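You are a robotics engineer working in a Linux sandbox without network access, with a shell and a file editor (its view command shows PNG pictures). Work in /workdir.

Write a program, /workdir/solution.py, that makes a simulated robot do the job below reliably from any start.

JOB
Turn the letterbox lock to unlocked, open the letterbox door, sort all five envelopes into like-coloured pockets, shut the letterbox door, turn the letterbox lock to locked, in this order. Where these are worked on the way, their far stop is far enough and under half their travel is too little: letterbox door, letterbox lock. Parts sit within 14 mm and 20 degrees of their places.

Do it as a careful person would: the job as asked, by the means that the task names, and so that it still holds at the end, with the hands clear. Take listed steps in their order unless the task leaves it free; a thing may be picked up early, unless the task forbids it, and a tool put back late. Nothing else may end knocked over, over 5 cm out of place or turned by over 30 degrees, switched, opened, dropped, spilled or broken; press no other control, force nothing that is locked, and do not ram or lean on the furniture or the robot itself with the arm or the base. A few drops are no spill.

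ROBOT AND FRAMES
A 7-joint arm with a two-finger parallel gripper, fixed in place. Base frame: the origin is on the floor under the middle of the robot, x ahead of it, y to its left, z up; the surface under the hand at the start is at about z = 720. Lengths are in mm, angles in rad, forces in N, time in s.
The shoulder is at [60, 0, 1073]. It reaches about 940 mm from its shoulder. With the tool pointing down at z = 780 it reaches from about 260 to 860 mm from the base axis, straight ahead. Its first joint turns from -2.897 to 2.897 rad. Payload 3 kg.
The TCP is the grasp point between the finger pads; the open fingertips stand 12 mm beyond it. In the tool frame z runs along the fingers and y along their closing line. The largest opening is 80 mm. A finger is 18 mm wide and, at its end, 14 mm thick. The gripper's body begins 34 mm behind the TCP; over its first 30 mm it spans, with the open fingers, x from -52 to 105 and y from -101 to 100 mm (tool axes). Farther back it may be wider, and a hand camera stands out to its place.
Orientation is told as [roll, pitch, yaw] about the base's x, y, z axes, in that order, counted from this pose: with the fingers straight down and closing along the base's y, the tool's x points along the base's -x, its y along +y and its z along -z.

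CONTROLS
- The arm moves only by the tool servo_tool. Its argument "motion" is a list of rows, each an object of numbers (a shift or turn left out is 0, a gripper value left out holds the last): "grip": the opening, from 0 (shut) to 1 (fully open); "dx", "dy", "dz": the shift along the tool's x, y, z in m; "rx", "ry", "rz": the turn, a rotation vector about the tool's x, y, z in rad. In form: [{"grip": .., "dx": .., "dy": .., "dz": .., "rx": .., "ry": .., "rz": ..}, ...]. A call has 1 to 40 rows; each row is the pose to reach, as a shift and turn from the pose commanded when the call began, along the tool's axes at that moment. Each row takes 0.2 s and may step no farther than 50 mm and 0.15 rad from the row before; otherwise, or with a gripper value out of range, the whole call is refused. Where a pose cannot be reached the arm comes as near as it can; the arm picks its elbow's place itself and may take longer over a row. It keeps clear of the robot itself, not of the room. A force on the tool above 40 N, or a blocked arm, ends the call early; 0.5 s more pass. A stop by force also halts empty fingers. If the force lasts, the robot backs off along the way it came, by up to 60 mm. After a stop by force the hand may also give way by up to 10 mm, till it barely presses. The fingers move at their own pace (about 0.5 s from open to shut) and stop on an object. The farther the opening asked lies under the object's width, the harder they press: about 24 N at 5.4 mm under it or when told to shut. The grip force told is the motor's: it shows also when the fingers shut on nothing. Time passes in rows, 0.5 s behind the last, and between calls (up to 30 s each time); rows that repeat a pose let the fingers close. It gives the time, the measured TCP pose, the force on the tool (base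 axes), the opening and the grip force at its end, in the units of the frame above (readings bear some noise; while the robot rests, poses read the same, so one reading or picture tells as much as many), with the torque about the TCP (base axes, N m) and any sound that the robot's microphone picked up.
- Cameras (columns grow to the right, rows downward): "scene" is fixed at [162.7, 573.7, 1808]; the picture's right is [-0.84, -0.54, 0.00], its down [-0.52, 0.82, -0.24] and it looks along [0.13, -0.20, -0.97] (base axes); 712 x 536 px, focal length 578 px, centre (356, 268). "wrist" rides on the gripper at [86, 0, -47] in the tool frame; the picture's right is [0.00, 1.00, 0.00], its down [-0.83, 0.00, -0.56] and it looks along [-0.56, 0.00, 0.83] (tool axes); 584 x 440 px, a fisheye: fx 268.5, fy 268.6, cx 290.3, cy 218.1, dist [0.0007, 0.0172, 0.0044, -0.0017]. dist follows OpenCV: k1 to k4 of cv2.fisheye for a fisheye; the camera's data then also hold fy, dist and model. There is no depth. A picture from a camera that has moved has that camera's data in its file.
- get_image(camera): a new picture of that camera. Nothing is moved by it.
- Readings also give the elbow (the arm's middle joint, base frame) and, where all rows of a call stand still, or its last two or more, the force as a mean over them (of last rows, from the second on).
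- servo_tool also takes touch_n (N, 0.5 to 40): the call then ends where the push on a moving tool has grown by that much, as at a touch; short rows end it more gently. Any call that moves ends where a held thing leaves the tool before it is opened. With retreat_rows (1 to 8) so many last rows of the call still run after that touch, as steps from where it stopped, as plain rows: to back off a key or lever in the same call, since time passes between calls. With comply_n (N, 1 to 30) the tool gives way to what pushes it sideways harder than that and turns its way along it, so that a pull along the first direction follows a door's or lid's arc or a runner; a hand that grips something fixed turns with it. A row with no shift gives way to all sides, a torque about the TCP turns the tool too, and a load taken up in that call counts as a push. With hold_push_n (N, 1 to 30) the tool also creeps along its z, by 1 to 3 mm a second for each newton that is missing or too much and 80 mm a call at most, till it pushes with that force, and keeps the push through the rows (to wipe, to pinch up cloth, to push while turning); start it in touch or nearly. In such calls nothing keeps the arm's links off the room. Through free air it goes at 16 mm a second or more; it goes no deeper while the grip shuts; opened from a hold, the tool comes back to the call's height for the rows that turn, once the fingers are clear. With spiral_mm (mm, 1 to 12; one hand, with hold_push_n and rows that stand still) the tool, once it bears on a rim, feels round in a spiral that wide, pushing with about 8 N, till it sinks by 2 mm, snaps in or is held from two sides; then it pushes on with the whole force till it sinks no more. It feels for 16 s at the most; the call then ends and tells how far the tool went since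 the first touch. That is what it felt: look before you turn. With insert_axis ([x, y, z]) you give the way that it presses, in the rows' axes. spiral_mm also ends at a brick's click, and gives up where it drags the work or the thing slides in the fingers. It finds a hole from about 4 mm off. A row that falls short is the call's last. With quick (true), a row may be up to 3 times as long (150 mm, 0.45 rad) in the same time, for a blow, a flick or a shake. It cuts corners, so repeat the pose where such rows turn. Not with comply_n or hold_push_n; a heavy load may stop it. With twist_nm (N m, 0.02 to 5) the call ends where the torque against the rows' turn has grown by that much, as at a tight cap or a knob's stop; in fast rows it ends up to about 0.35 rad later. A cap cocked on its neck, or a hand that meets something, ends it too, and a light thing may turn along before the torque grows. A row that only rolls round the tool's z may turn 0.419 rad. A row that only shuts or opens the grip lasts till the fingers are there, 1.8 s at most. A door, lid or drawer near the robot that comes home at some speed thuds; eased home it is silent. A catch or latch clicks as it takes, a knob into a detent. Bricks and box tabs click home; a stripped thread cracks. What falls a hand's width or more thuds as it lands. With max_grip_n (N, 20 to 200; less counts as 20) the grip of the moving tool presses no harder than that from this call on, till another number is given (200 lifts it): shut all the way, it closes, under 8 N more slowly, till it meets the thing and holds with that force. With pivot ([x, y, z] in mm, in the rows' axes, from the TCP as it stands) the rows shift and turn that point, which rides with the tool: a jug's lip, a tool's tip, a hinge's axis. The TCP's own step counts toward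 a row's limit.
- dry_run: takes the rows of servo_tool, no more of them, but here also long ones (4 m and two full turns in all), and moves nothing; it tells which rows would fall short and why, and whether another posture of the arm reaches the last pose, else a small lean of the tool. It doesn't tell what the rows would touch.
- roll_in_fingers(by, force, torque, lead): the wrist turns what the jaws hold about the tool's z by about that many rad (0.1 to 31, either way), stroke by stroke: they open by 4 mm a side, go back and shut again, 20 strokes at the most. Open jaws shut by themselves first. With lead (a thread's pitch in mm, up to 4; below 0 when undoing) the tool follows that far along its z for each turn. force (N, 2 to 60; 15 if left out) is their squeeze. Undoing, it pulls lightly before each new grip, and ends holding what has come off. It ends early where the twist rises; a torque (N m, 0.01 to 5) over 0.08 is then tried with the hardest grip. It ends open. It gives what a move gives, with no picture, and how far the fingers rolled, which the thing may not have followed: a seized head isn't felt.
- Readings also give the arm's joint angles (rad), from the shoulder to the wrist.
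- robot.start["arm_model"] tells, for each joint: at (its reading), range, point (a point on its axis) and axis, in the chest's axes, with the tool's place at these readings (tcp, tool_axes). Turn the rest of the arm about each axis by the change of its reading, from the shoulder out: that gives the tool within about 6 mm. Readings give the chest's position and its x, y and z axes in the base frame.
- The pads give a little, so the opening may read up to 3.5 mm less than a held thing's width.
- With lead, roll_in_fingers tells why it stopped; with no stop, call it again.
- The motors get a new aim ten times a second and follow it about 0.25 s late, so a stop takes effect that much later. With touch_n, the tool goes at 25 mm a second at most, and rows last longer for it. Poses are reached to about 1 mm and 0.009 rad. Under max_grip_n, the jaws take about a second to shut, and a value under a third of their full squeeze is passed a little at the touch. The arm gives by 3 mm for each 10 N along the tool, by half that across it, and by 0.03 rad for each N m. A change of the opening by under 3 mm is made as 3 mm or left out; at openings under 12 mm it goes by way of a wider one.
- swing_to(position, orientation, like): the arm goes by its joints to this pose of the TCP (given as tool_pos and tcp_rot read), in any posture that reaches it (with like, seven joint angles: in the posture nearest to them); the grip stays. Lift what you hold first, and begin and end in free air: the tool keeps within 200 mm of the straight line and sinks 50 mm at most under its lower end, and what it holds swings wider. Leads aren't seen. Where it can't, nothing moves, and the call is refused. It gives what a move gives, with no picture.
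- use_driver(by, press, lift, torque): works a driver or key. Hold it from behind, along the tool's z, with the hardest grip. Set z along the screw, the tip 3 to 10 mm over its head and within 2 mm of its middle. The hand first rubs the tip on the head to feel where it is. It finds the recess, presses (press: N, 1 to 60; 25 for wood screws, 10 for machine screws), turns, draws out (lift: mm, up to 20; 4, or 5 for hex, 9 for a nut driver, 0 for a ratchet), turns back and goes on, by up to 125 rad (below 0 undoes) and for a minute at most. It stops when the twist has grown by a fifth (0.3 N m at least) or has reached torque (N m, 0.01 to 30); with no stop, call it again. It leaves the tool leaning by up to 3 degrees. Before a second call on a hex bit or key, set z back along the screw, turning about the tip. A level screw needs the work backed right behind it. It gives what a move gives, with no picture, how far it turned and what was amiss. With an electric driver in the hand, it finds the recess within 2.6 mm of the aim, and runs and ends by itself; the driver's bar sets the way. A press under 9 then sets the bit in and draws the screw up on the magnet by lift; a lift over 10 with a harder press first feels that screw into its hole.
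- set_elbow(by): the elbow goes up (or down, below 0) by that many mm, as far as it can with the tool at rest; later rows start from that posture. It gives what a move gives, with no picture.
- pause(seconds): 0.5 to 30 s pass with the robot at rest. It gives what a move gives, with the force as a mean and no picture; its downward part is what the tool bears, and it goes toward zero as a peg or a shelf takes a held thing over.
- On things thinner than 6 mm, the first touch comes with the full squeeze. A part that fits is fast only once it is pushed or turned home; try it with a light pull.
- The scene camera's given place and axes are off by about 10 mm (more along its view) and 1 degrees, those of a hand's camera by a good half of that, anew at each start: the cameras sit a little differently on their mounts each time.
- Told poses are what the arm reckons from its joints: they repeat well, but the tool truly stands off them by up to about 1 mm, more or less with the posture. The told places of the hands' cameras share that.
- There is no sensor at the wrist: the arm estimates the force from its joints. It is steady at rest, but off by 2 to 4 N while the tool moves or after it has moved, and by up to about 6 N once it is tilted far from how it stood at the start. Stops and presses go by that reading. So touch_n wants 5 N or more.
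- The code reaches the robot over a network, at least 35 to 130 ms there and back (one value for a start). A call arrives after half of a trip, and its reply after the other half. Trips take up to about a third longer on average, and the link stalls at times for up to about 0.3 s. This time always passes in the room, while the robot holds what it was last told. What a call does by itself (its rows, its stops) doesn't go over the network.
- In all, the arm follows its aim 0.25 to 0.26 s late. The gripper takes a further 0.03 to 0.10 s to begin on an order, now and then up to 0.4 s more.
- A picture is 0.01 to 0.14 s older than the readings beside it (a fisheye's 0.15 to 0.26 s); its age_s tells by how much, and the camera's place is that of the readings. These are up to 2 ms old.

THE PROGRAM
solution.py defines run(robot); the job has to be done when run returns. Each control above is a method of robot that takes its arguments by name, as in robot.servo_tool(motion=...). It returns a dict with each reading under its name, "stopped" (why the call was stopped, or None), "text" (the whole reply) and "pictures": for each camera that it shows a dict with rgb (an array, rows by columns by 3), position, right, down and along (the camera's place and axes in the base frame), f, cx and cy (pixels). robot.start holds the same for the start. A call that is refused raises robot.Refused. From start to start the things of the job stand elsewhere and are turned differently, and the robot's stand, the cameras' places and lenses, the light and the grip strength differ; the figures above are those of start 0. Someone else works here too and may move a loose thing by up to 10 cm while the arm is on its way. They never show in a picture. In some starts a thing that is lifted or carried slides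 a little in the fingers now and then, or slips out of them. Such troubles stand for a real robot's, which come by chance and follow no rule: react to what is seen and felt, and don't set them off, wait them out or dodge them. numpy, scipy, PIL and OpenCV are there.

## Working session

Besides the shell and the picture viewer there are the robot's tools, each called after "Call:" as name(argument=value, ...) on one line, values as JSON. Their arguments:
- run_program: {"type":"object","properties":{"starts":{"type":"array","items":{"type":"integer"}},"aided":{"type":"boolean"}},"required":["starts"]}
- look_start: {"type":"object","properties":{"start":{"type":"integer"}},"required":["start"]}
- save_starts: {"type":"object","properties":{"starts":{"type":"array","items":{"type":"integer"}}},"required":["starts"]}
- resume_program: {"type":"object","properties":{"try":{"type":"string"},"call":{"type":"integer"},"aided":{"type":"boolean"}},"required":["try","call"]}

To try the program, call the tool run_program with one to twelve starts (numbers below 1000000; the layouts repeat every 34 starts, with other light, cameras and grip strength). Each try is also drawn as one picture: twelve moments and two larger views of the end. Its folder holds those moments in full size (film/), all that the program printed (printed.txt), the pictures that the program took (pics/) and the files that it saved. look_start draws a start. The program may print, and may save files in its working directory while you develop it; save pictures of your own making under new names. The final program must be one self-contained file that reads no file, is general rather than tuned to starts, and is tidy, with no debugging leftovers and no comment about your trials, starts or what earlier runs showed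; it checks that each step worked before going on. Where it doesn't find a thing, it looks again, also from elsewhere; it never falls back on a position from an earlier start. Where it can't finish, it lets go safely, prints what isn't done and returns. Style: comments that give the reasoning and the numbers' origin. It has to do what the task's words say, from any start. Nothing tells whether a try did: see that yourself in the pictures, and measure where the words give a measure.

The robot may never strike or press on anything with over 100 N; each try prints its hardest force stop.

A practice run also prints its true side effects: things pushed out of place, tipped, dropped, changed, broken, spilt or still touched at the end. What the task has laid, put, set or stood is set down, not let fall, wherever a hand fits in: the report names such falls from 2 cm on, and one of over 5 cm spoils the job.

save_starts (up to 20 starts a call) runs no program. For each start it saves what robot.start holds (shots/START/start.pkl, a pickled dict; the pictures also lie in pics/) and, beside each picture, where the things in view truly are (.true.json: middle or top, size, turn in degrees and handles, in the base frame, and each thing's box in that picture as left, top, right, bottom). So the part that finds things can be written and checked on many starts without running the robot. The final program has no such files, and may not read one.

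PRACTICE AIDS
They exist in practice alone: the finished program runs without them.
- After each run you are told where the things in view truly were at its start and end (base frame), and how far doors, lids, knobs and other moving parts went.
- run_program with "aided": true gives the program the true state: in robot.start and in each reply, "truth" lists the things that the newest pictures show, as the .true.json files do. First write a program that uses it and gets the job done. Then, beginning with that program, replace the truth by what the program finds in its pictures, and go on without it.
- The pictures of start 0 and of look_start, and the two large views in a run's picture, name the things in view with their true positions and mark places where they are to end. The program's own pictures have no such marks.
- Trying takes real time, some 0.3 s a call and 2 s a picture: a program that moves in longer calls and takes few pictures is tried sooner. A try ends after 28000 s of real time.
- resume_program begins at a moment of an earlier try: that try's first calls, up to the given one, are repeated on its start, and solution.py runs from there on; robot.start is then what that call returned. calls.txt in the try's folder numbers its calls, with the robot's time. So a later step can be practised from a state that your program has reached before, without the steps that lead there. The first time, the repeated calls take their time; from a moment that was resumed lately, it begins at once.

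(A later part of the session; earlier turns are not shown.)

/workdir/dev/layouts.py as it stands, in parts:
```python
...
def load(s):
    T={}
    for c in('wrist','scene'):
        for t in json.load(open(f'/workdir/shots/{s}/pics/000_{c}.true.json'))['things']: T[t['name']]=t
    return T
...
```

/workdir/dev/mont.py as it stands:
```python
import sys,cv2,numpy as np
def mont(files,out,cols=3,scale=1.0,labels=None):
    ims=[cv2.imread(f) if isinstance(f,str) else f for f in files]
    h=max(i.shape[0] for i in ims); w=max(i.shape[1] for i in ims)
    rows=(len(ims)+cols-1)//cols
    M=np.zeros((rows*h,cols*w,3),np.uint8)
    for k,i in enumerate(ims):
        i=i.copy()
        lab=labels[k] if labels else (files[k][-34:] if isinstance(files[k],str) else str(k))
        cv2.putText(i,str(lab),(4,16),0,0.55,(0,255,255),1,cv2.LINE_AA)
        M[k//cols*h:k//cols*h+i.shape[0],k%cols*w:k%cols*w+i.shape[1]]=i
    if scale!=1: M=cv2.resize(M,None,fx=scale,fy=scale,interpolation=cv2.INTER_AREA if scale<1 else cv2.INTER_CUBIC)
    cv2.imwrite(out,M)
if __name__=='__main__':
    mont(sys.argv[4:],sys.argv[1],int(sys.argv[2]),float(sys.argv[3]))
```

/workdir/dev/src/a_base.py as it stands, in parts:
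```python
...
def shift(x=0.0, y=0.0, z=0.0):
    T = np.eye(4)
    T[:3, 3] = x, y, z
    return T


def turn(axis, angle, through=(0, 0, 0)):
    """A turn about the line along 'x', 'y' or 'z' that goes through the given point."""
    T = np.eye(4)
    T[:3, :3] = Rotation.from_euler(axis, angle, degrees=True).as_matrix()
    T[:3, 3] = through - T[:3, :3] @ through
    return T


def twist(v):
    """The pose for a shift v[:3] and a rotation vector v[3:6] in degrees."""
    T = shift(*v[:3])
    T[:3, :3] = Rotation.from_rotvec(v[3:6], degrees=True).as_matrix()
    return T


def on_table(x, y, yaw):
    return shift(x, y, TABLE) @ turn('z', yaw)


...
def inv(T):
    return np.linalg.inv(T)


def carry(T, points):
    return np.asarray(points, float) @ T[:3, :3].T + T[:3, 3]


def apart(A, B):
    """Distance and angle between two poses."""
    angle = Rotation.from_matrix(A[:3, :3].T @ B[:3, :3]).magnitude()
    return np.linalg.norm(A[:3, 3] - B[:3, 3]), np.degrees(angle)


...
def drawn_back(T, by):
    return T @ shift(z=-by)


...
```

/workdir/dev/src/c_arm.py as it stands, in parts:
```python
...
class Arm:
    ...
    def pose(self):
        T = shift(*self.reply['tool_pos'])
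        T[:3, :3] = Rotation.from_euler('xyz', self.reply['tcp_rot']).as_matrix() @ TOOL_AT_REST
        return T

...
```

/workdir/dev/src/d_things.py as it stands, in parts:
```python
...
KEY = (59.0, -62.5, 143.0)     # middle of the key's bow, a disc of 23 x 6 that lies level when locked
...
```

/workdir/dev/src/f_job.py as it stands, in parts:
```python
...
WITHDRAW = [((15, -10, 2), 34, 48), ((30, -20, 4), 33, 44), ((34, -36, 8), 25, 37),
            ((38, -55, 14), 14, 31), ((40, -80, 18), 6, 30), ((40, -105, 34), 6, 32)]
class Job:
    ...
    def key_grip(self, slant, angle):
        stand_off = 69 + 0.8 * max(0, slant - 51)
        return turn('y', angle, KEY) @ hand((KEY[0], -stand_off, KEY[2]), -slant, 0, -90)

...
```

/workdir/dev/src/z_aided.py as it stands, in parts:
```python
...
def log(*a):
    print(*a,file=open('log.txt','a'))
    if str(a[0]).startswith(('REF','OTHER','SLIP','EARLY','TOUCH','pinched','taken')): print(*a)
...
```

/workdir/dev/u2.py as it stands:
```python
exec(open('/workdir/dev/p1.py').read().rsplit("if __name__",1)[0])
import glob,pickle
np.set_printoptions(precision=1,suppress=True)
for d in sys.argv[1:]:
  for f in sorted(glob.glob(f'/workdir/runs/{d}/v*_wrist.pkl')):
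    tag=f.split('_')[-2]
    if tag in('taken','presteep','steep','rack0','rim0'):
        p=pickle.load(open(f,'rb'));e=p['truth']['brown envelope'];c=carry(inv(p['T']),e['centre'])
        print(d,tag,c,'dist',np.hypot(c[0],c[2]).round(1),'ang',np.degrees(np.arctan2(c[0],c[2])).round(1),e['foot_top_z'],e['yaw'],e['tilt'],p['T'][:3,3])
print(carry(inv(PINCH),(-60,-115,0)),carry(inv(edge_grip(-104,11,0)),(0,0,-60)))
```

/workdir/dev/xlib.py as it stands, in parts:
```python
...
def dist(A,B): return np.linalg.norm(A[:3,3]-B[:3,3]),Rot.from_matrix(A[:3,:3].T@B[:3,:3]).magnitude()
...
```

```bash
cd /workdir/runs; sed -n '/^open/,$p' 026_start12/log.txt | cut -c1-170; echo; grep -A8 -B4 SLIPPED 026_start11/log.txt | cut -c1-420; cd ../dev; python u2.py 026_start10 026_start11 026_start12 026_start13 026_start14 | grep -v rack0; grep -A2 "EARLY" ../runs/026*/log.txt | cut -c1-200
```

```text
open t 293.9 op 80.1 0.1 box [434.0, 565.0, 866.0] -57.0 0 door 111.8 lock 89.8 env [  8.    6.8 112. ] y-90 t70 [724.0, 940.0] 
prehook t 298.9 op 80.1 0.0 box [434.0, 565.0, 866.0] -57.0 0 door 111.8 lock 89.8 env [  8.    6.8 112. ] y-90 t70 [724.0, 940.0] 
hook t 302.3 op 80.1 0.1 box [434.0, 565.0, 866.0] -57.0 0 door 111.8 lock 89.8 env [  8.    6.8 112. ] y-90 t70 [724.0, 940.0] 
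hook t 304.3 op 80.1 0.1 box [434.0, 565.0, 866.0] -57.0 0 door 111.8 lock 89.8 env [  8.    6.8 112. ] y-90 t70 [724.0, 940.0] 
hook t 308.1 op 80.1 0.1 box [434.0, 565.0, 866.0] -57.0 0 door 111.8 lock 89.8 env [-25.3   6.9 112. ] y-90 t70 [724.0, 940.0] 
hook t 309.8 op 80.1 0.1 box [434.0, 564.0, 866.0] -57.0 0 door 111.4 lock 89.8 env [-26.2   7.5 112. ] y-90 t70 [724.0, 940.0] 
hook t 313.0 op 80.1 0.1 box [434.0, 565.0, 866.0] -57.0 0 door 111.2 lock 89.8 env [-37.3 -31.8 116. ] y65 t104 [724.0, 948.0] 
hook t 315.4 op 80.1 0.1 box [434.0, 565.0, 866.0] -57.0 0 door 111.2 lock 89.8 env [-36.8 -31.  116. ] y63 t105 [724.0, 947.0] 
hook t 317.7 op 80.1 0.0 box [434.0, 565.0, 866.0] -57.0 0 door 111.2 lock 89.8 env [-36.8 -31.  116. ] y63 t105 [724.0, 947.0] 
tipped t 317.7 op 80.1 0.0 box [434.0, 565.0, 866.0] -57.0 0 door 111.2 lock 89.8 env [-36.8 -31.  116. ] y63 t105 [724.0, 947.0] 
prepinch t 321.8 op 80.1 0.0 box [434.0, 565.0, 866.0] -57.0 0 door 111.2 lock 89.8 env [-36.8 -31.  116. ] y63 t105 [724.0, 947.0] 
pinched t 331.3 op 0.3 31.0 box [434.0, 565.0, 866.0] -57.0 0 door 111.2 lock 89.8 env [-14.5   7.  133. ] y76 t99 [737.0, 970.0] 
taken t 338.7 op 0.3 31.1 box [434.0, 565.0, 866.0] -57.0 0 door 111.2 lock 89.8 env [  31.2 -150.2  254. ] y91 t118 [869.0, 1078.0] 
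steepen 0 48 3.3
presteep t 345.4 op 0.3 30.4 box [434.0, 565.0, 866.0] -57.0 0 door 111.2 lock 89.8 env [ 273.4 -150.1  247. ] y33 t91 [878.0, 1056.0] 
down t 350.1 op 0.3 30.4 box [434.0, 565.0, 866.0] -57.0 0 door 111.2 lock 89.8 env [ 270.8 -144.9  119. ] y39 t92 [752.0, 925.0] 
pivoted t 353.5 op 0.3 31.0 box [434.0, 565.0, 866.0] -57.0 0 door 111.2 lock 89.8 env [ 257.6 -157.8  100. ] y36 t90 [755.0, 884.0] 
steep t 356.3 op 0.3 31.5 box [434.0, 565.0, 866.0] -57.0 0 door 111.2 lock 89.8 env [ 258.2 -160.5  229. ] y33 t90 [883.0, 1014.0] 
place (0, -12.5, 0)
rack0 t 370.5 op 0.3 30.2 box [434.0, 565.0, 866.0] -57.0 0 door 111.2 lock 89.8 env [322.7 175.6 222. ] y128 t102 [866.0, 1018.0] 
rim0 t 372.4 op 0.3 30.9 box [434.0, 565.0, 866.0] -57.0 0 door 111.2 lock 89.8 env [309.8 164.9 149. ] y128 t102 [794.0, 945.0] 
EARLY TOUCH
touched True [ 6.8  1.  41.8] [-1.8, -0.8, 0.4]
in t 378.1 op 0.3 30.4 box [434.0, 565.0, 866.0] -57.0 0 door 111.2 lock 89.8 env [307.  167.9  98. ] y128 t102 [746.0, 891.0] 
placed0 t 382.6 op 10.2 0.0 box [434.0, 565.0, 866.0] -57.0 0 door 111.2 lock 89.8 env [308.2 158.8  71. ] y128 t101 [732.0, 850.0] 
push (0, 0)
pushed t 410.4 op 0.0 22.8 box [435.0, 565.0, 866.0] -57.0 0 door 0.0 lock 89.8 env [307.6 157.9  71. ] y128 t101 [732.0, 850.0] 
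key (45, 90, 45)
key t 428.5 op 80.1 0.1 box [435.0, 565.0, 866.0] -57.0 0 door 0.0 lock 89.8 env [307.6 157.9  71. ] y128 t101 [732.0, 850.0] 
gripped t 434.5 op 5.1 31.4 box [437.0, 563.0, 866.0] -56.0 0 door -0.0 lock 89.8 env [307.6 157.9  71. ] y128 t101 [732.0, 850.0] 
turned t 438.5 op 5.1 31.4 box [438.0, 562.0, 866.0] -55.0 0 door 0.7 lock 58.7 env [307.6 157.9  71. ] y128 t101 [732.0, 850.0] 
keyleft t 441.9 op 24.0 0.1 box [438.0, 562.0, 866.0] -55.0 0 door 0.4 lock 58.7 env [308.8 146.4  71. ] y126 t101 [732.0, 850.0] 
key (45, 45, -13.0)
key t 445.1 op 80.1 0.0 box [438.0, 562.0, 866.0] -55.0 0 door 0.4 lock 58.7 env [308.8 146.4  71. ] y126 t101 [732.0, 850.0] 
gripped t 451.2 op 5.1 30.7 box [441.0, 561.0, 867.0] -54.0 1 door 0.8 lock 56.1 env [308.8 146.4  71. ] y126 t101 [732.0, 850.0] 
turned t 458.7 op 16.8 30.4 box [441.0, 557.0, 868.0] -54.0 1 door 1.0 lock 45.9 env [308.8 146.4  71. ] y126 t101 [732.0, 850.0] 
keyleft t 462.1 op 24.0 0.0 box [437.0, 557.0, 866.0] -57.0 0 door 0.8 lock 46.1 env [299.8 160.6  71. ] y128 t101 [732.0, 850.0] 

placed1 t 163.1 op 9.1 0.1 box [357.0, 585.0, 866.0] -19.0 0 door 112.0 lock 89.3 env [  7.8   8.  112. ] y-90 t70 [724.0, 940.0] 
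along (np.float64(3.5169899167579133), 0)
stand0 t 170.0 op 14.3 0.1 box [357.0, 585.0, 866.0] -19.0 0 door 112.0 lock 89.3 env [  7.8   8.  112. ] y-90 t70 [724.0, 940.0] 
gripped t 175.3 op 1.8 25.1 box [357.0, 585.0, 866.0] -19.0 0 door 112.0 lock 89.3 env [  7.8   8.  112. ] y-90 t70 [724.0, 940.0] 
SLIPPED card 0
slipped t 178.1 op 0.0 18.4 box [357.0, 585.0, 866.0] -19.0 0 door 112.0 lock 89.3 env [  7.8   8.  112. ] y-90 t70 [724.0, 940.0] 
[('red envelope', [576.0, 388.0, 796.0], 100, -122.0), ('purple envelope', [430.0, 136.0, 781.0], 86, -56.0), ('orange envelope', [510.0, 189.0, 781.0], 85, -56.0), ('teal envelope', [457.0, 154.0, 781.0], 85, -56.0), ('brown envelope', [367.0, 590.0, 832.0], 70, -109.0)]
along (np.float64(3.6371147150499006), 0)
stand0 t 181.3 op 14.0 0.1 box [357.0, 585.0, 866.0] -19.0 0 door 112.0 lock 89.3 env [  7.8   8.  112. ] y-90 t70 [724.0, 940.0] 
gripped t 186.5 op 1.8 25.4 box [357.0, 585.0, 866.0] -19.0 0 door 112.0 lock 89.3 env [  7.8   8.  112. ] y-90 t70 [724.0, 940.0] 
lifted0 t 189.8 op 1.8 24.8 box [357.0, 585.0, 866.0] -19.0 0 door 112.0 lock 89.3 env [  7.8   8.  112. ] y-90 t70 [724.0, 940.0] 
place (0, -7, 0)
rack2 t 194.6 op 1.8 24.9 box [357.0, 585.0, 866.0] -19.0 0 door 112.0 lock 89.3 env [  7.8   8.  112. ] y-90 t70 [724.0, 940.0] 
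026_start10 taken [ 15.8   2.4 112.8] dist 113.9 ang 8.0 [864.0, 1072.0] 50.0 118 [ 399.6  310.7 1059.9]
026_start10 presteep [ 16.4   0.4 114.2] dist 115.4 ang 8.2 [900.0, 1054.0] 99.0 90 [ 476.9   41.9 1037.5]
026_start10 steep [79.6 -0.2 82.2] dist 114.4 ang 44.1 [882.0, 1013.0] 99.0 90 [481.7  10.5 998.3]
026_start10 rim0 [81.1 -1.1 83.3] dist 116.3 ang 44.2 [797.0, 948.0] 52.0 78 [533.5 341.4 932.8]
026_start11 taken [ 10.6   2.6 112.4] dist 112.9 ang 5.4 [867.0, 1073.0] 62.0 118 [ 359.2  353.  1060. ]
026_start11 presteep [ 10.8  -0.  112.4] dist 112.9 ang 5.5 [895.0, 1055.0] -36.0 90 [ 337.5  256.9 1038.5]
026_start11 steep [100.5  -0.3  48.6] dist 111.6 ang 64.2 [884.0, 1013.0] -36.0 90 [311.9 275.7 998.3]
026_start11 rim0 [100.5  -0.7  47.3] dist 111.1 ang 64.8 [802.0, 951.0] 58.0 80 [480.7 325.3 933.6]
026_start12 taken [  5.8  -1.2 118.4] dist 118.5 ang 2.8 [869.0, 1078.0] 34.0 118 [ 296.1  385.9 1064.3]
026_start12 presteep [  8.4   0.1 121.2] dist 121.5 ang 4.0 [878.0, 1056.0] -24.0 91 [ 367.3  293.8 1038.6]
026_start12 steep [ 39.3   0.3 116.1] dist 122.5 ang 18.7 [883.0, 1014.0] -24.0 90 [337.5 306.9 998. ]
026_start12 rim0 [ 35.7   0.3 119.8] dist 125.0 ang 16.6 [794.0, 945.0] 71.0 102 [719.7 289.7 932.6]
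026_start13 taken [ 15.4   1.6 111.1] dist 112.1 ang 7.9 [866.0, 1074.0] 22.0 118 [ 289.3  383.5 1060.3]
026_start13 presteep [ 14.4  -0.3 113.3] dist 114.3 ang 7.2 [899.0, 1054.0] -35.0 90 [ 350.2  301.9 1037.9]
026_start13 steep [ 30.2  -0.3 109.5] dist 113.6 ang 15.4 [883.0, 1014.0] -35.0 90 [323.6 320.3 998.6]
026_start13 rim0 [ 30.8  -1.  110.2] dist 114.4 ang 15.6 [797.0, 951.0] 100.0 83 [764.4 299.6 934.8]
026_start14 taken [ 11.2   3.1 113.5] dist 114.0 ang 5.7 [867.0, 1072.0] 71.0 118 [ 403.9  424.4 1060.1]
026_start14 presteep [ 12.    0.6 113. ] dist 113.6 ang 6.1 [894.0, 1055.0] 129.0 90 [ 484.2  149.5 1038.3]
026_start14 steep [100.7  -0.5  49.5] dist 112.2 ang 63.8 [885.0, 1012.0] 129.0 90 [505.4 124.9 997.7]
026_start14 rim0 [101.3  -1.5  49.2] dist 112.6 ang 64.1 [800.0, 948.0] 61.0 78 [511.7 382.  932.5]
[  5.6  -0.  114.8] [104.  -0.  49.]
../runs/026_start10/log.txt:EARLY TOUCH
../runs/026_start10/log.txt-touched True [ 3.  11.4 43.3] [-2.3, -3.2, -5.5]
../runs/026_start10/log.txt-in t 393.5 op 0.4 33.1 box [437.0, 537.0, 866.0] -29.0 0 door 111.6 lock 88.5 env [212.  -17.4 103. ] y79 t77 [752.0, 894.0] 
--
../runs/026_start12/log.txt:EARLY TOUCH
../runs/026_start12/log.txt-touched True [ 6.8  1.  41.8] [-1.8, -0.8, 0.4]
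../runs/026_start12/log.txt-in t 378.1 op 0.3 30.4 box [434.0, 565.0, 866.0] -57.0 0 door 111.2 lock 89.8 env [307.  167.9  98. ] y128 t102 [746.0, 891.0] 
--
../runs/026_start13/log.txt:EARLY TOUCH
../runs/026_start13/log.txt-touched False [-0.  -0.4  1. ] [1.5, -1.2, 1.9]
../runs/026_start13/log.txt-in t 387.9 op 0.3 35.7 box [426.0, 564.0, 866.0] -58.0 0 door 111.6 lock 88.4 env [312.8 194.9  73. ] y158 t83 [732.0, 853.0] 
```

```bash
cd /workdir/dev; cat > u3.py <<'E'
exec(open('/workdir/dev/p1.py').read().rsplit("if __name__",1)[0])
import glob,pickle,re
np.set_printoptions(precision=1,suppress=True)
for d in sys.argv[1:]:
  opts=[eval(l[4:]) for l in open(f'/workdir/runs/{d}/log.txt') if l.startswith('key (')]
  for f,o in zip(sorted(glob.glob(f'/workdir/runs/{d}/v*_key_wrist.pkl')),opts):
    p=pickle.load(open(f,'rb'));t=p['truth'];b=t['letterbox'];B=on_table(*b['centre'][:2],b['yaw'])
    want=drawn_back(Job.key_grip(None,o[0],o[1]),70);T=inv(B)@p['T']
    print(d,o,(T-want)[:3,3],round(apart(T,want)[1],1),carry(inv(B),t['black key']['centre']),carry(inv(B),t['letterbox lock']['centre']) if 'letterbox lock' in t else '',p['q'])
E
python u3.py 026_start1[0-4] 2>&1 | tail -1;  python u3.py 026_start10 026_start11 026_start12 026_start13 026_start14; python mont.py m1.png 3 1 ../runs/026_start12/v4[2-7]*wrist.png
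```

```text
FileNotFoundError: [Errno 2] No such file or directory: '/workdir/runs/026_start1[0-4]/log.txt'
026_start10 (56, 0, 103.0) [ 0.  -0.   0.2] 0.3 [ 59.9 -53.1 143. ] [ 67.1 -36.8 143. ] [ 0.4  0.8  0.8  2.4 -2.3  1.9  1.1]
026_start10 (45, 90, 45) [-0.8  0.1  0.3] 0.2 [ 58.2 -53.5 143. ] [ 58.4 -37.4 135. ] [-0.5  0.7  1.2  2.3 -2.4  0.2  1.6]
026_start10 (45, 45, -13.0) [-0.4 -0.1 -0.1] 0.4 [ 59.1 -53.  143. ] [ 63.4 -38.  136. ] [ 0.4  0.2  0.6  2.5 -2.3  0.7  1.7]
026_start11 (45, 0, 103.0) [-0.2  0.3  0.5] 0.3 [ 58.7 -53.1 143. ] [ 66.8 -37.4 143. ] [ 0.6  0.6  0.7  2.5 -2.5  1.7  1.2]
026_start11 (45, 90, 45) [-0.4 -0.1 -0.6] 0.2 [ 58.7 -53.8 143. ] [ 58.6 -38.  135. ] [-0.3  0.7  1.1  2.2 -2.4  0.1  1.6]
026_start11 (45, 45, -13.0) [-0.1  0.3  0.2] 0.4 [ 59.7 -53.5 143. ] [ 63.6 -37.3 136. ] [ 0.6  0.2  0.5  2.4 -2.4  0.7  1.7]
026_start12 (45, 0, 103.0) [-0.   0.2 -0.2] 0.2 [ 59.3 -52.4 143. ] [ 66.6 -36.9 143. ] [ 0.6  1.1  0.9  2.  -2.   2.2  1. ]
026_start12 (45, 90, 45) [ 0.8 -0.6 -0.2] 0.3 [ 59.2 -53.9 143. ] [ 59.3 -37.3 135. ] [-0.5  1.3  1.5  2.5 -2.3  1.3  1.6]
026_start12 (45, 45, -13.0) [-0.1  0.2  0.4] 0.2 [ 58.4 -54.3 143. ] [ 62.9 -39.2 136. ] [ 0.   1.   1.3  2.3 -2.1  1.7  1.4]
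026_start13 (45, 0, 103.0) [ 0.  -0.2 -0.2] 0.2 [ 59.3 -53.3 143. ] [ 67.8 -37.3 143. ] [ 0.6  1.   0.9  2.  -2.1  2.2  1. ]
026_start13 (45, 90, 45) [-0.2 -0.4  0.1] 0.4 [ 59.3 -52.4 143. ] [ 59.4 -37.1 135. ] [-0.5  1.4  1.5  2.5 -2.3  1.3  1.6]
026_start13 (45, 45, -13.0) [-0.   0.4  0.3] 0.1 [ 59.3 -52.4 143. ] [ 63. -37. 136.] [ 0.1  1.1  1.4  2.3 -2.   1.9  1.4]
026_start14 (56, 0, 103.0) [-0.7 -0.2 -0.5] 0.2 [ 59.1 -52.7 143. ] [ 67.3 -36.8 143. ] [ 0.8  0.7  0.5  2.2 -2.4  1.6  1.2]
026_start14 (45, 90, 45) [-0.3 -0.2  0.1] 0.2 [ 59.3 -53.7 143. ] [ 59.2 -37.4 135. ] [-0.3  1.   1.2  2.1 -1.9  0.3  0.8]
026_start14 (45, 45, -13.0) [ 0.6  0.6 -0.1] 0.1 [ 59.3 -53.7 143. ] [ 63.3 -37.6 136. ] [ 0.8  0.4  0.2  2.2 -2.6  0.5  1.7]
```

View /workdir/dev/m1.png

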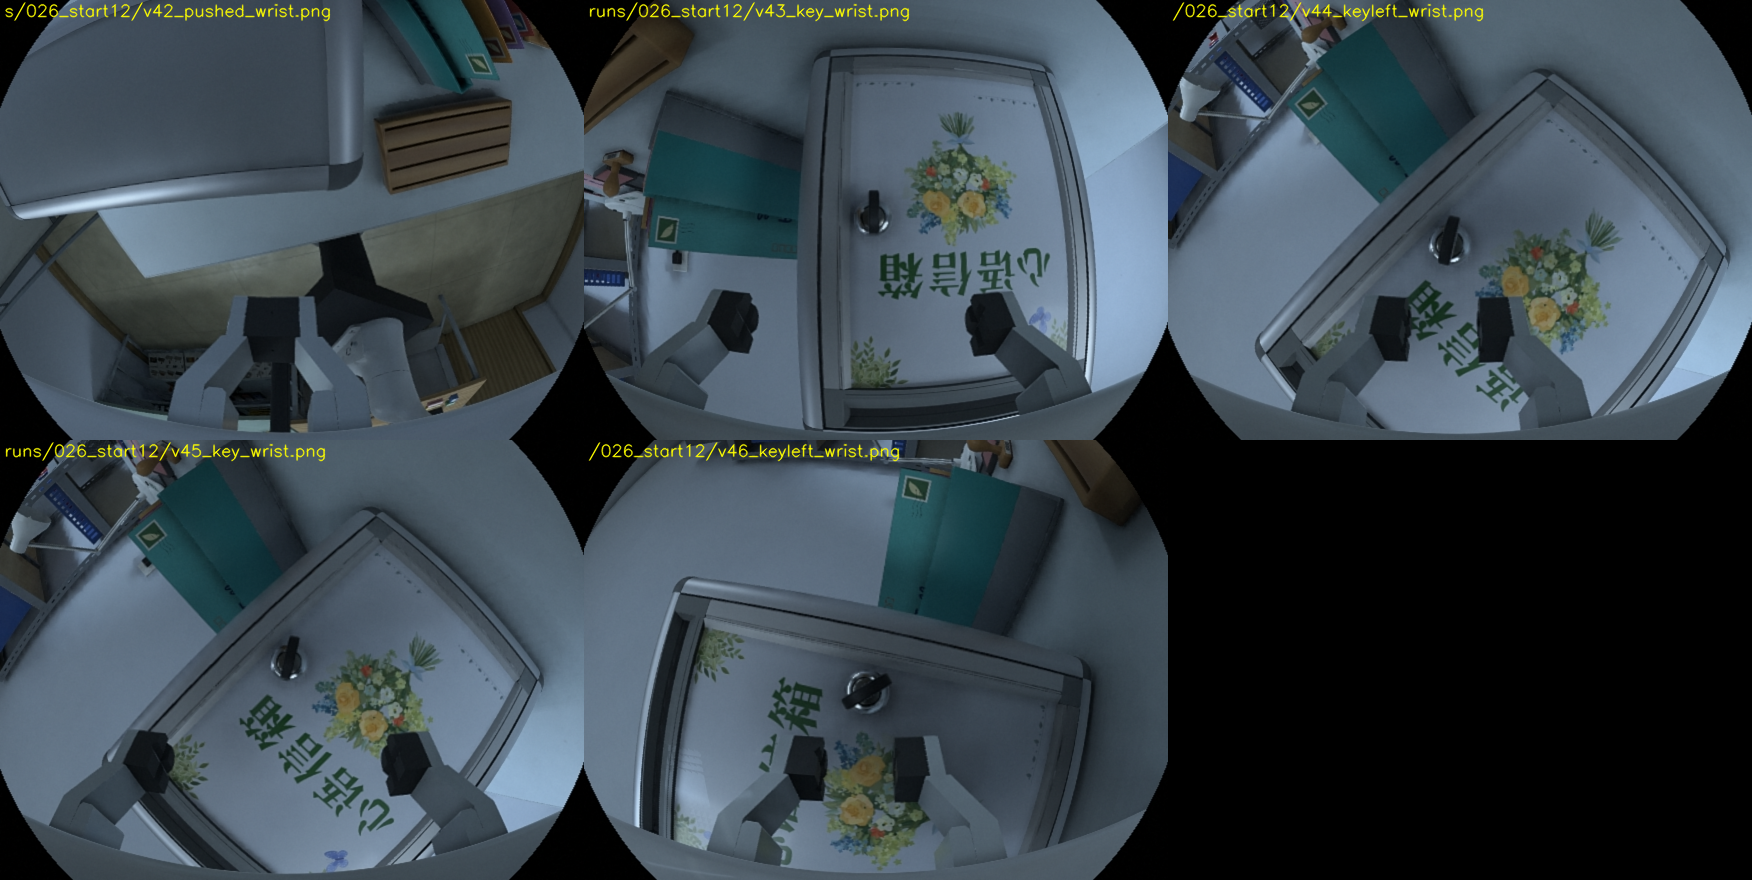

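```bash
cd /workdir/dev; cat t3.py; cat p1.py | head -12
python mont.py m1.png 3 1 ../runs/026_start12/v0[1-6]*wrist.png
```

```text
exec(open('/workdir/dev/vis.py').read())
d='/workdir/runs/008_start32/'
ps=[L(d+f'x_{i:02d}_wrist.pkl') for i in range(6)]
B=T_(rz(rad(-114)),[717,256,720])
sift=cv2.SIFT_create();fs=[]
ur,vr,res=(-75,75),(30,240),0.4
for p in ps:
    im=rect(p,B@XZ(-46),ur,vr,res);k,de=sift.detectAndCompute(cv2.cvtColor(im,cv2.COLOR_BGR2GRAY),None)
    xy=np.array([q.pt for q in k]);P=np.c_[ur[0]+xy[:,0]*res,np.full(len(xy),-46),vr[1]-xy[:,1]*res];fs.append((P,de,proj(p,ap(B,P))))
M=[]
for i in range(6):
    for j in range(i):
        for m,n in cv2.BFMatcher().knnMatch(fs[i][1],fs[j][1],2):
            a,b=fs[i][0][m.queryIdx],fs[j][0][m.trainIdx]
            if m.distance<0.7*n.distance and np.linalg.norm(a-b)<20 and np.linalg.norm(a[[0,2]]-[59,143])>22: M.append((i,j,*fs[i][2][m.queryIdx],*fs[j][2][m.trainIdx]))
M=np.array(M);print(len(M))
def hit(i,uv,v):
    o,dd=ray(ps[i],uv,v);Bi=np.linalg.inv(B@T_(rz(v[7])));o=ap(Bi,o);dd=dd@Bi[:3,:3].T;return o+dd*((v[6]-o[1])/dd[:,1])[:,None]
def res_(v):
    out=[]
    for i in range(6):
        for j in range(i):
            m=M[(M[:,0]==i)&(M[:,1]==j)]
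            if len(m): out.append((hit(i,m[:,2:4],v)-hit(j,m[:,4:6],v))[:,[0,2]].ravel())
    return np.concatenate(out)
r=least_squares(res_,[0,0,0,0,0,0,-46,0],loss='soft_l1',f_scale=0.3,x_scale=[1,1,1,.005,.005,.005,1,.005]);v=r.x
print(v[:3],np.degrees(v[3:6]),v[6],np.degrees(v[7]),np.median(np.abs(r.fun)),np.median(np.abs(res_(np.array([0,0,0,0,0,0,-46,0.])))))
print(np.sqrt(np.diag(np.linalg.inv(r.jac.T@r.jac)))*0.3)
np.save('/workdir/dev/cal32.npy',v)
Bc=B@T_(rz(v[7]))
a=[rg(ps[i],Bc@XZ(v[6]),(-120,120),(-10,300),0.33,v) for i in(0,3)]
h=[rg(p,p['T']@F,(-115,115),(-130,25),0.33) for p,F in((L(d+'x_15_scene.pkl'),YZ(0)),(L(d+'x_16_scene.pkl'),XZ(0)))]
cv2.imwrite('/workdir/dev/m1.png',np.hstack([*a,np.vstack(h)[:a[0].shape[0]]]))
import sys
for f in 'a_base b_plan c_arm d_things f_job'.split(): exec(open(f'/workdir/dev/src/{f}.py').read())
from layouts import poses
def job(s):
    o=poses(s);j=Job.__new__(Job);P=lambda c:on_table(c[0],c[1],np.degrees(c[2]))
    j.box,j.rack,j.stand=P(o['box']),P(o['rack']),P(o['stand']);j.door=112;j.in_stand=dict.fromkeys(range(4));j.filled={};return j
def handgap(path,ob,load=()):
    b=np.vstack([BALLS[BALLS[:,0]==8][:,1:],[(0,0,-135,46),(0,0,-190,50)]]+[(*p,4) for p in load]);best=(999,)
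    for n,T in enumerate([path[0]]+subdivide(path,15,4)):
        P=carry(T,b[:,:3])
        for k,(F,h,w) in enumerate(ob):
            if w or k==0: continue
```

View /workdir/dev/m1.png

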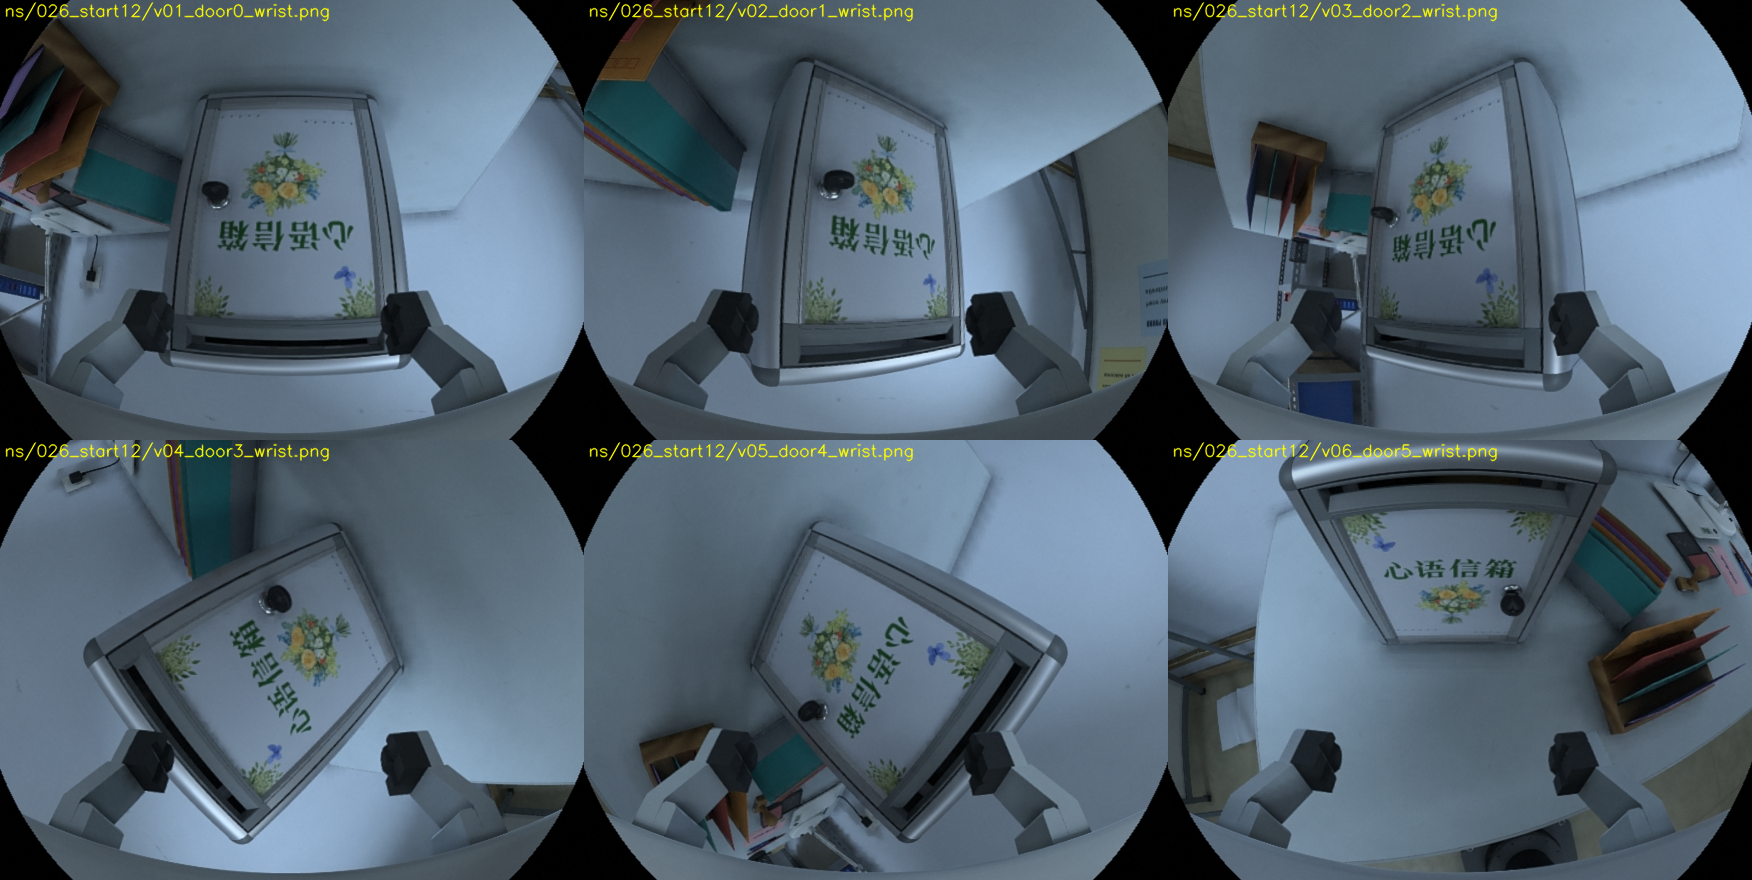

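```bash
cd /workdir/dev; cat > src/e1_view.py <<'E'
# ------------------------------------------------------------------ pictures

class View:
    """A picture and the camera that took it. Mount corrects the camera's told pose."""

    def __init__(self, picture, mount=np.eye(4)):
        self.rgb = np.asarray(picture['rgb'], np.float32)
        self.told = shift(*picture['position'])
        self.told[:3, :3] = np.c_[picture['right'], picture['down'], picture['along']]
        self.pose = self.told @ mount
        self.focal = np.array([picture['f'], picture.get('fy', picture['f'])])
        self.centre = np.array([picture['cx'], picture['cy']])
        self.dist = picture.get('dist')

    def project(self, points):
        p = (points - self.pose[:3, 3]) @ self.pose[:3, :3]
        if self.dist is None:
            return p[..., :2] / p[..., 2:] * self.focal + self.centre
        r = np.linalg.norm(p[..., :2], axis=-1, keepdims=True) + 1e-9
        angle = np.arctan2(r, p[..., 2:])
        bent = angle * np.polyval([*self.dist[::-1], 1], angle ** 2)
        return p[..., :2] / r * bent * self.focal + self.centre

    def flatten(self, frame, xs, ys):
        """The picture as it lies on the x-y plane of a frame: a row for each y, a column for each x."""
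        x, y = np.meshgrid(xs, ys)
        pixels = self.project(carry(frame, np.stack([x, y, 0 * x], -1))).astype(np.float32)
        return cv2.remap(self.rgb, pixels, None, cv2.INTER_CUBIC)


def upright(y):
    """The plane at this y of a thing's frame, with its x along x and its y along z."""
    return shift(y=y) @ turn('x', 90)


def meet_plane(plane, eye, directions):
    """Where rays from a camera's pose, given in its own axes, meet a frame's x-y plane."""
    local = inv(plane) @ eye
    d = directions @ local[:3, :3].T
    return local[:2, 3] - d[:, :2] * local[2, 3] / d[:, 2:]


def calibrate(views, box):
    """How the wrist camera really sits on the hand: the mount and the plane of the door for
    which the details of the door's painted panel fall on the same spots in all views."""
    xs, zs = np.arange(-75, 75, 0.4), np.arange(35, 247, 0.4)
    panel = box @ upright(PANEL_Y)
    sift, found = cv2.SIFT_create(contrastThreshold=0.02), []
    for view in views:
        grey = cv2.normalize(view.flatten(panel, xs, zs).mean(2), None, 0, 255, cv2.NORM_MINMAX, cv2.CV_8U)
        keys, looks = sift.detectAndCompute(grey, None)
        spots = np.array([(*k.pt, 0) for k in keys]) * 0.4 + (xs[0], zs[0], 0)
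        found.append((spots, looks, carry(inv(view.pose) @ panel, spots)))
    pairs = []
    for i, j in zip(*np.triu_indices(len(views), 1)):
        (spots_i, looks_i, rays_i), (spots_j, looks_j, rays_j) = found[i], found[j]
        a, b = np.array([(m.queryIdx, m.trainIdx) for m, next_best in cv2.BFMatcher().knnMatch(looks_i, looks_j, 2)
                         if m.distance < 0.7 * next_best.distance], int).reshape(-1, 2).T
        keep = ((np.linalg.norm(spots_i[a] - spots_j[b], axis=1) < 30)
                & (np.linalg.norm(spots_i[a, :2] - KEY[::2], axis=1) > 25))
        pairs.append((views[i].told, rays_i[a[keep]], views[j].told, rays_j[b[keep]]))

    def misfit(v):
        mount, plane = twist(v), box @ shift(y=v[6]) @ turn('z', v[7]) @ upright(PANEL_Y)
        return np.concatenate([(meet_plane(plane, A @ mount, a) - meet_plane(plane, B @ mount, b)).ravel()
                               for A, a, B, b in pairs] + [v[:6] * 0.03])

    v = np.zeros(8)
    for scale in (3, 0.3):
        fit = least_squares(misfit, v, loss='cauchy', f_scale=scale)
        v = fit.x
    return twist(v), box @ shift(y=v[6]) @ turn('z', v[7]), fit
E
cat >> src/d_things.py <<'E'
PANEL_Y = -47.5

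E
cat > lib.py <<'E'
import sys,glob,pickle,time,os
for f in 'a_base b_plan c_arm d_things e1_view'.split(): exec(open(f'/workdir/dev/src/{f}.py').read())
from mont import mont
np.set_printoptions(precision=1,suppress=True,linewidth=200)
def load(f):
    p=pickle.load(open(f,'rb'));p['rgb']=cv2.imread(f[:-3]+'png')[...,::-1];p['tag']=f.split('/')[-1].split('_')[1];p['file']=f;return p
def pics(run,tag='*',cam='wrist'): return [load(f) for f in sorted(glob.glob(f'/workdir/runs/{run}/v*_{tag}_{cam}.pkl'))]
def true(p,name):
    b=p['truth'][name];return on_table(*b['centre'][:2],b['yaw'])
RUNS=sorted({f.split('/')[3] for f in glob.glob('/workdir/runs/0*/v06_door5_wrist.pkl')})
def save(name,ims,cols,scale=1):
    h=max(i.shape[0] for i in ims);w=max(i.shape[1] for i in ims);ims=[np.pad(np.clip(i,0,255).astype(np.uint8) if i.ndim==3 else np.clip(i,0,255).astype(np.uint8)[...,None].repeat(3,2),((0,h-i.shape[0]+2),(0,w-i.shape[1]+2),(0,0))) for i in ims]
    ims+=[0*ims[0]]*(-len(ims)%cols);o=np.vstack([np.hstack(ims[i:i+cols]) for i in range(0,len(ims),cols)])
    cv2.imwrite('/workdir/dev/'+name,cv2.resize(o[...,::-1],None,fx=scale,fy=scale,interpolation=cv2.INTER_AREA if scale<1 else cv2.INTER_CUBIC))
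def ticks(im,xs,ys,step=10,gain=1):
    im=np.clip(im*gain,0,255).astype(np.uint8).copy();o=im.copy()
    for vals,ax in((xs,0),(ys,1)):
        for u in range(int(np.ceil(min(vals)/step))*step,int(max(vals))+1,step):
            c=int(round((u-vals[0])/(vals[1]-vals[0])));cv2.line(o,*(((c,0),(c,9999)) if ax==0 else((0,c),(9999,c))),(255,255,0) if u%(5*step)==0 else(0,255,255),1)
            if u%(2*step)==0:
                for I in(im,o): cv2.putText(I,str(u),(c-8,im.shape[0]-3) if ax==0 else(0,c+4),0,.35,(255,0,0),1)
    return cv2.addWeighted(im,.78,o,.22,0)
E
cat > v1.py <<'E'
exec(open('lib.py').read())
C={}
for r in RUNS:
    ps=pics(r,'door?');B=true(ps[-1],'letterbox');t=time.time()
    M,B2,fit=calibrate([View(p) for p in ps],B);C[r]=M,B2
    sd=np.sqrt(np.diag(np.linalg.inv(fit.jac.T@fit.jac)))*.3
    print(r,len(ps),len(fit.fun)//2,fit.x.round(2).tolist(),np.median(abs(fit.fun)).round(2),f'{time.time()-t:.1f}s')
pickle.dump(C,open('cal.pkl','wb'))
E
python v1.py
```

```text
021_start0 6 2567 [-3.13, -1.32, 0.57, 0.6, -0.2, 0.13, 0.41, -0.32] 0.72 0.8s
022_start0 6 2517 [-3.94, -1.57, 3.06, 0.69, -0.12, 0.13, 0.83, -0.44] 0.43 1.1s
023_start0 6 2405 [-3.41, -1.68, 1.52, 0.59, -0.2, -0.11, 0.52, -0.41] 0.41 0.8s
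023_start7 6 3531 [-1.0, -3.56, -5.97, -0.42, 0.16, -0.15, -1.26, -0.38] 0.3 0.8s
023_start9 6 3141 [5.15, 5.22, -2.46, -0.47, 0.03, -0.17, -0.75, 0.45] 0.41 0.8s
025_start0 6 2499 [-3.26, -2.2, 4.19, 0.6, -0.34, 0.36, 0.98, -0.75] 0.34 0.8s
025_start1 6 2628 [1.94, 5.47, -7.86, -0.69, 0.51, -0.12, -0.63, 0.51] 0.67 0.8s
025_start2 6 3115 [0.37, 2.9, -12.21, -0.18, -0.1, 0.0, 1.42, -0.33] 0.27 0.7s
025_start3 6 2649 [1.08, -11.43, -0.16, -0.66, -0.16, -0.33, 2.46, -0.3] 0.39 0.7s
025_start4 6 3373 [-4.68, -6.37, -9.46, -1.13, -0.26, -0.19, -1.55, -0.54] 0.42 0.7s
025_start5 6 3488 [-2.99, -0.55, -5.53, -0.19, 0.48, 0.09, 1.54, 0.39] 0.49 0.8s
025_start8 6 2953 [2.27, 0.2, 10.0, -0.46, 0.06, 0.16, 1.16, -0.98] 0.32 0.8s
026_start10 6 3198 [1.62, 4.63, -1.57, -0.34, 0.17, -0.78, 0.05, 0.15] 0.32 0.7s
026_start11 6 3787 [-2.37, 6.52, -4.06, 0.01, 0.44, -0.42, 1.58, -0.22] 0.32 0.8s
026_start12 6 3678 [7.0, 8.32, 5.77, 0.88, -0.2, 0.66, -1.66, 0.13] 2.18 0.7s
026_start13 6 2223 [-2.46, 3.6, 7.12, 0.75, -0.16, -0.05, 2.56, 0.19] 0.44 0.7s
026_start14 6 3429 [-2.49, 1.8, -2.81, -0.23, 0.4, -0.35, -0.58, 0.63] 0.52 0.7s
026_start4 6 3285 [-7.36, -5.63, -11.19, -0.91, 0.16, -1.14, -0.56, 0.32] 0.41 0.8s
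```

```bash
cd /workdir/dev; cat > v2.py <<'E'
exec(open('lib.py').read())
C=pickle.load(open('cal.pkl','rb'))
# art template from one good run, then each view's own pose against it
xs,zs=np.arange(-75,75,.4),np.arange(35,247,.4);sift=cv2.SIFT_create(contrastThreshold=.02)
def feats(v,B):
    g=cv2.normalize(v.flatten(B@upright(PANEL_Y),xs,zs).mean(2),None,0,255,cv2.NORM_MINMAX,cv2.CV_8U);k,d=sift.detectAndCompute(g,None)
    return np.array([(*q.pt,0) for q in k])*.4+(xs[0],zs[0],0),d
r='025_start2';M,B=C[r];S0,D0=feats(View(pics(r,'door0')[0],M),B)
def own(p,M,B):
    v=View(p,M);S,D=feats(v,B);a,b=np.array([(m.queryIdx,m.trainIdx) for m,n in cv2.BFMatcher().knnMatch(D,D0,2) if m.distance<.7*n.distance]).T
    k=np.linalg.norm(S[a]-S0[b],axis=1)<15;a,b=a[k],b[k];P=B@upright(PANEL_Y);rays=carry(inv(v.pose)@P,S[a])
    f=least_squares(lambda x:(meet_plane(P,B@shift(0,-47,143)@twist(x)@shift(0,47,-143)@inv(B)@v.pose,rays)-S0[b,:2]).ravel(),np.zeros(6),loss='cauchy',f_scale=.3)
    return f.x,len(a),np.median(abs(f.fun))
for r in sys.argv[1:]:
    M,B=C[r];print(r)
    for p in pics(r,'door?')+pics(r,'key'):
        Bt=true(p,'letterbox');x,n,e=own(p,M,Bt);print('  ',p['tag'],x,n,e.round(2),p['q'],p.get('age_s'))
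E
python v2.py 026_start12 026_start13 025_start1
```

```text
026_start12
   door0 [ 2.8 -2.8  0.8  0.5 -0.7  0.5] 325 0.11 [ 1.2 -0.  -0.1  2.5 -1.2  0.3  1.6] 0.193
   door1 [ 7.2 -0.1  2.7  0.9 -0.6  0. ] 272 0.14 [ 2.4 -1.  -1.6  2.5 -1.8  0.6  0.9] 0.188
   door2 [ 1.5 -3.3  0.8  0.2 -1.   0.3] 255 0.14 [ 2.1  0.4 -0.8  2.1 -0.6  0.8  1.9] 0.177
   door3 [ 3.6 -2.8  1.4  0.1 -0.8  0.5] 304 0.1 [ 1.8 -0.  -0.6  2.5 -1.3  0.7  0.8] 0.189
   door4 [ 0.9 -1.   3.8  0.7 -0.6  0.1] 303 0.13 [-0.2  0.2  1.3  2.4 -2.   0.2 -3. ] 0.196
   door5 [ 2.8 -1.4  3.3 -0.1 -1.  -0.3] 223 0.14 [ 0.6 -0.1  0.6  2.5 -1.7  0.4 -0.9] 0.177
   key [ 4.  -2.5  1.7 -0.2 -0.3 -0.2] 167 0.11 [ 0.6  1.1  0.9  2.  -2.   2.2  1. ] 0.183
   key [ 7.3  1.   2.8  0.7 -0.5 -0.4] 184 0.12 [-0.5  1.3  1.5  2.5 -2.3  1.3  1.6] 0.192
   key [ 5.7 -0.8  3.2  0.  -0.6  0.6] 157 0.11 [ 0.   1.   1.3  2.3 -2.1  1.7  1.4] 0.183
026_start13
   door0 [-0.5 -5.7  1.9  0.2  0.1 -0.1] 258 0.14 [ 0.8 -0.   0.3  2.5 -1.2  0.3  1.6] 0.196
   door1 [ 2.1 -5.3  1.8 -0.4 -0.  -0. ] 152 0.15 [-0.8  0.9  1.5  2.5 -1.8  0.5  0.9] 0.199
   door2 [-2.9 -6.4  0.8 -0.1 -0.1  0.1] 177 0.19 [ 2.1  0.3 -0.8  2.1 -0.6  0.7  1.8] 0.203
   door3 [ 0.2 -5.   2.2 -0.1  0.1 -0.2] 242 0.15 [ 1.8 -0.  -0.6  2.5 -1.4  0.6  0.8] 0.191
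   door4 [-1.4 -4.9  2.5  0.3 -0.1 -0. ] 226 0.16 [-0.4  0.3  1.5  2.4 -2.   0.3 -3.1] 0.195
   door5 [-0.6 -4.8  3.9 -0.1 -0.  -0.3] 126 0.2 [ 0.5 -0.2  0.7  2.6 -1.8  0.4 -0.9] 0.184
   key [-1.1 -5.2 -0.2  0.3  0.3  0.1] 232 0.13 [ 0.6  1.   0.9  2.  -2.1  2.2  1. ] 0.197
   key [ 0.3 -5.1  1.  -0.2  0.1 -0.6] 248 0.12 [-0.5  1.4  1.5  2.5 -2.3  1.3  1.6] 0.198
   key [-0.7 -5.   1.1  0.1  0.1 -0.5] 199 0.12 [ 0.1  1.1  1.4  2.3 -2.   1.9  1.4] 0.184
025_start1
   door0 [ 1.1 -4.1 -1.  -0.5 -0.  -0.4] 311 0.11 [ 2.3  0.3 -1.   2.4  0.   0.   0.5] 0.245
   door1 [ 2.2 -2.  -0.2 -0.2  0.1 -0.5] 179 0.15 [ 1.6  0.2 -0.4  2.3  1.4  0.3 -1.6] 0.237
   door2 [-1.7 -1.6 -0.1  0.2  0.2 -0.4] 199 0.15 [ 2.   0.5 -0.6  1.9 -0.6  0.7  1.7] 0.243
   door3 [ 1.1 -2.8  0.2 -0.1 -0.  -0.4] 255 0.15 [ 1.6  0.2 -0.4  2.2 -1.4  0.4  0.6] 0.23
   door4 [-1.6 -2.8  0.3 -0.1  0.1 -0.3] 257 0.15 [ 0.3  0.4  0.8  2.2 -2.   0.2 -3.2] 0.251
   door5 [ 0.1 -1.7  1.8 -0.2  0.2 -0.7] 136 0.17 [ 0.8  0.1  0.4  2.3 -2.   0.3 -1. ] 0.227
   key [ 0.7 -1.8 -0.3  0.3  0.4 -0.2] 245 0.13 [ 0.9  1.   0.7  1.9 -2.2  1.9  0.9] 0.228
   key [ 1.3 -2.1 -0.2 -0.2  0.3 -0.4] 217 0.13 [ 0.   0.7  1.   2.1 -2.2  0.3  1.6] 0.235
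```

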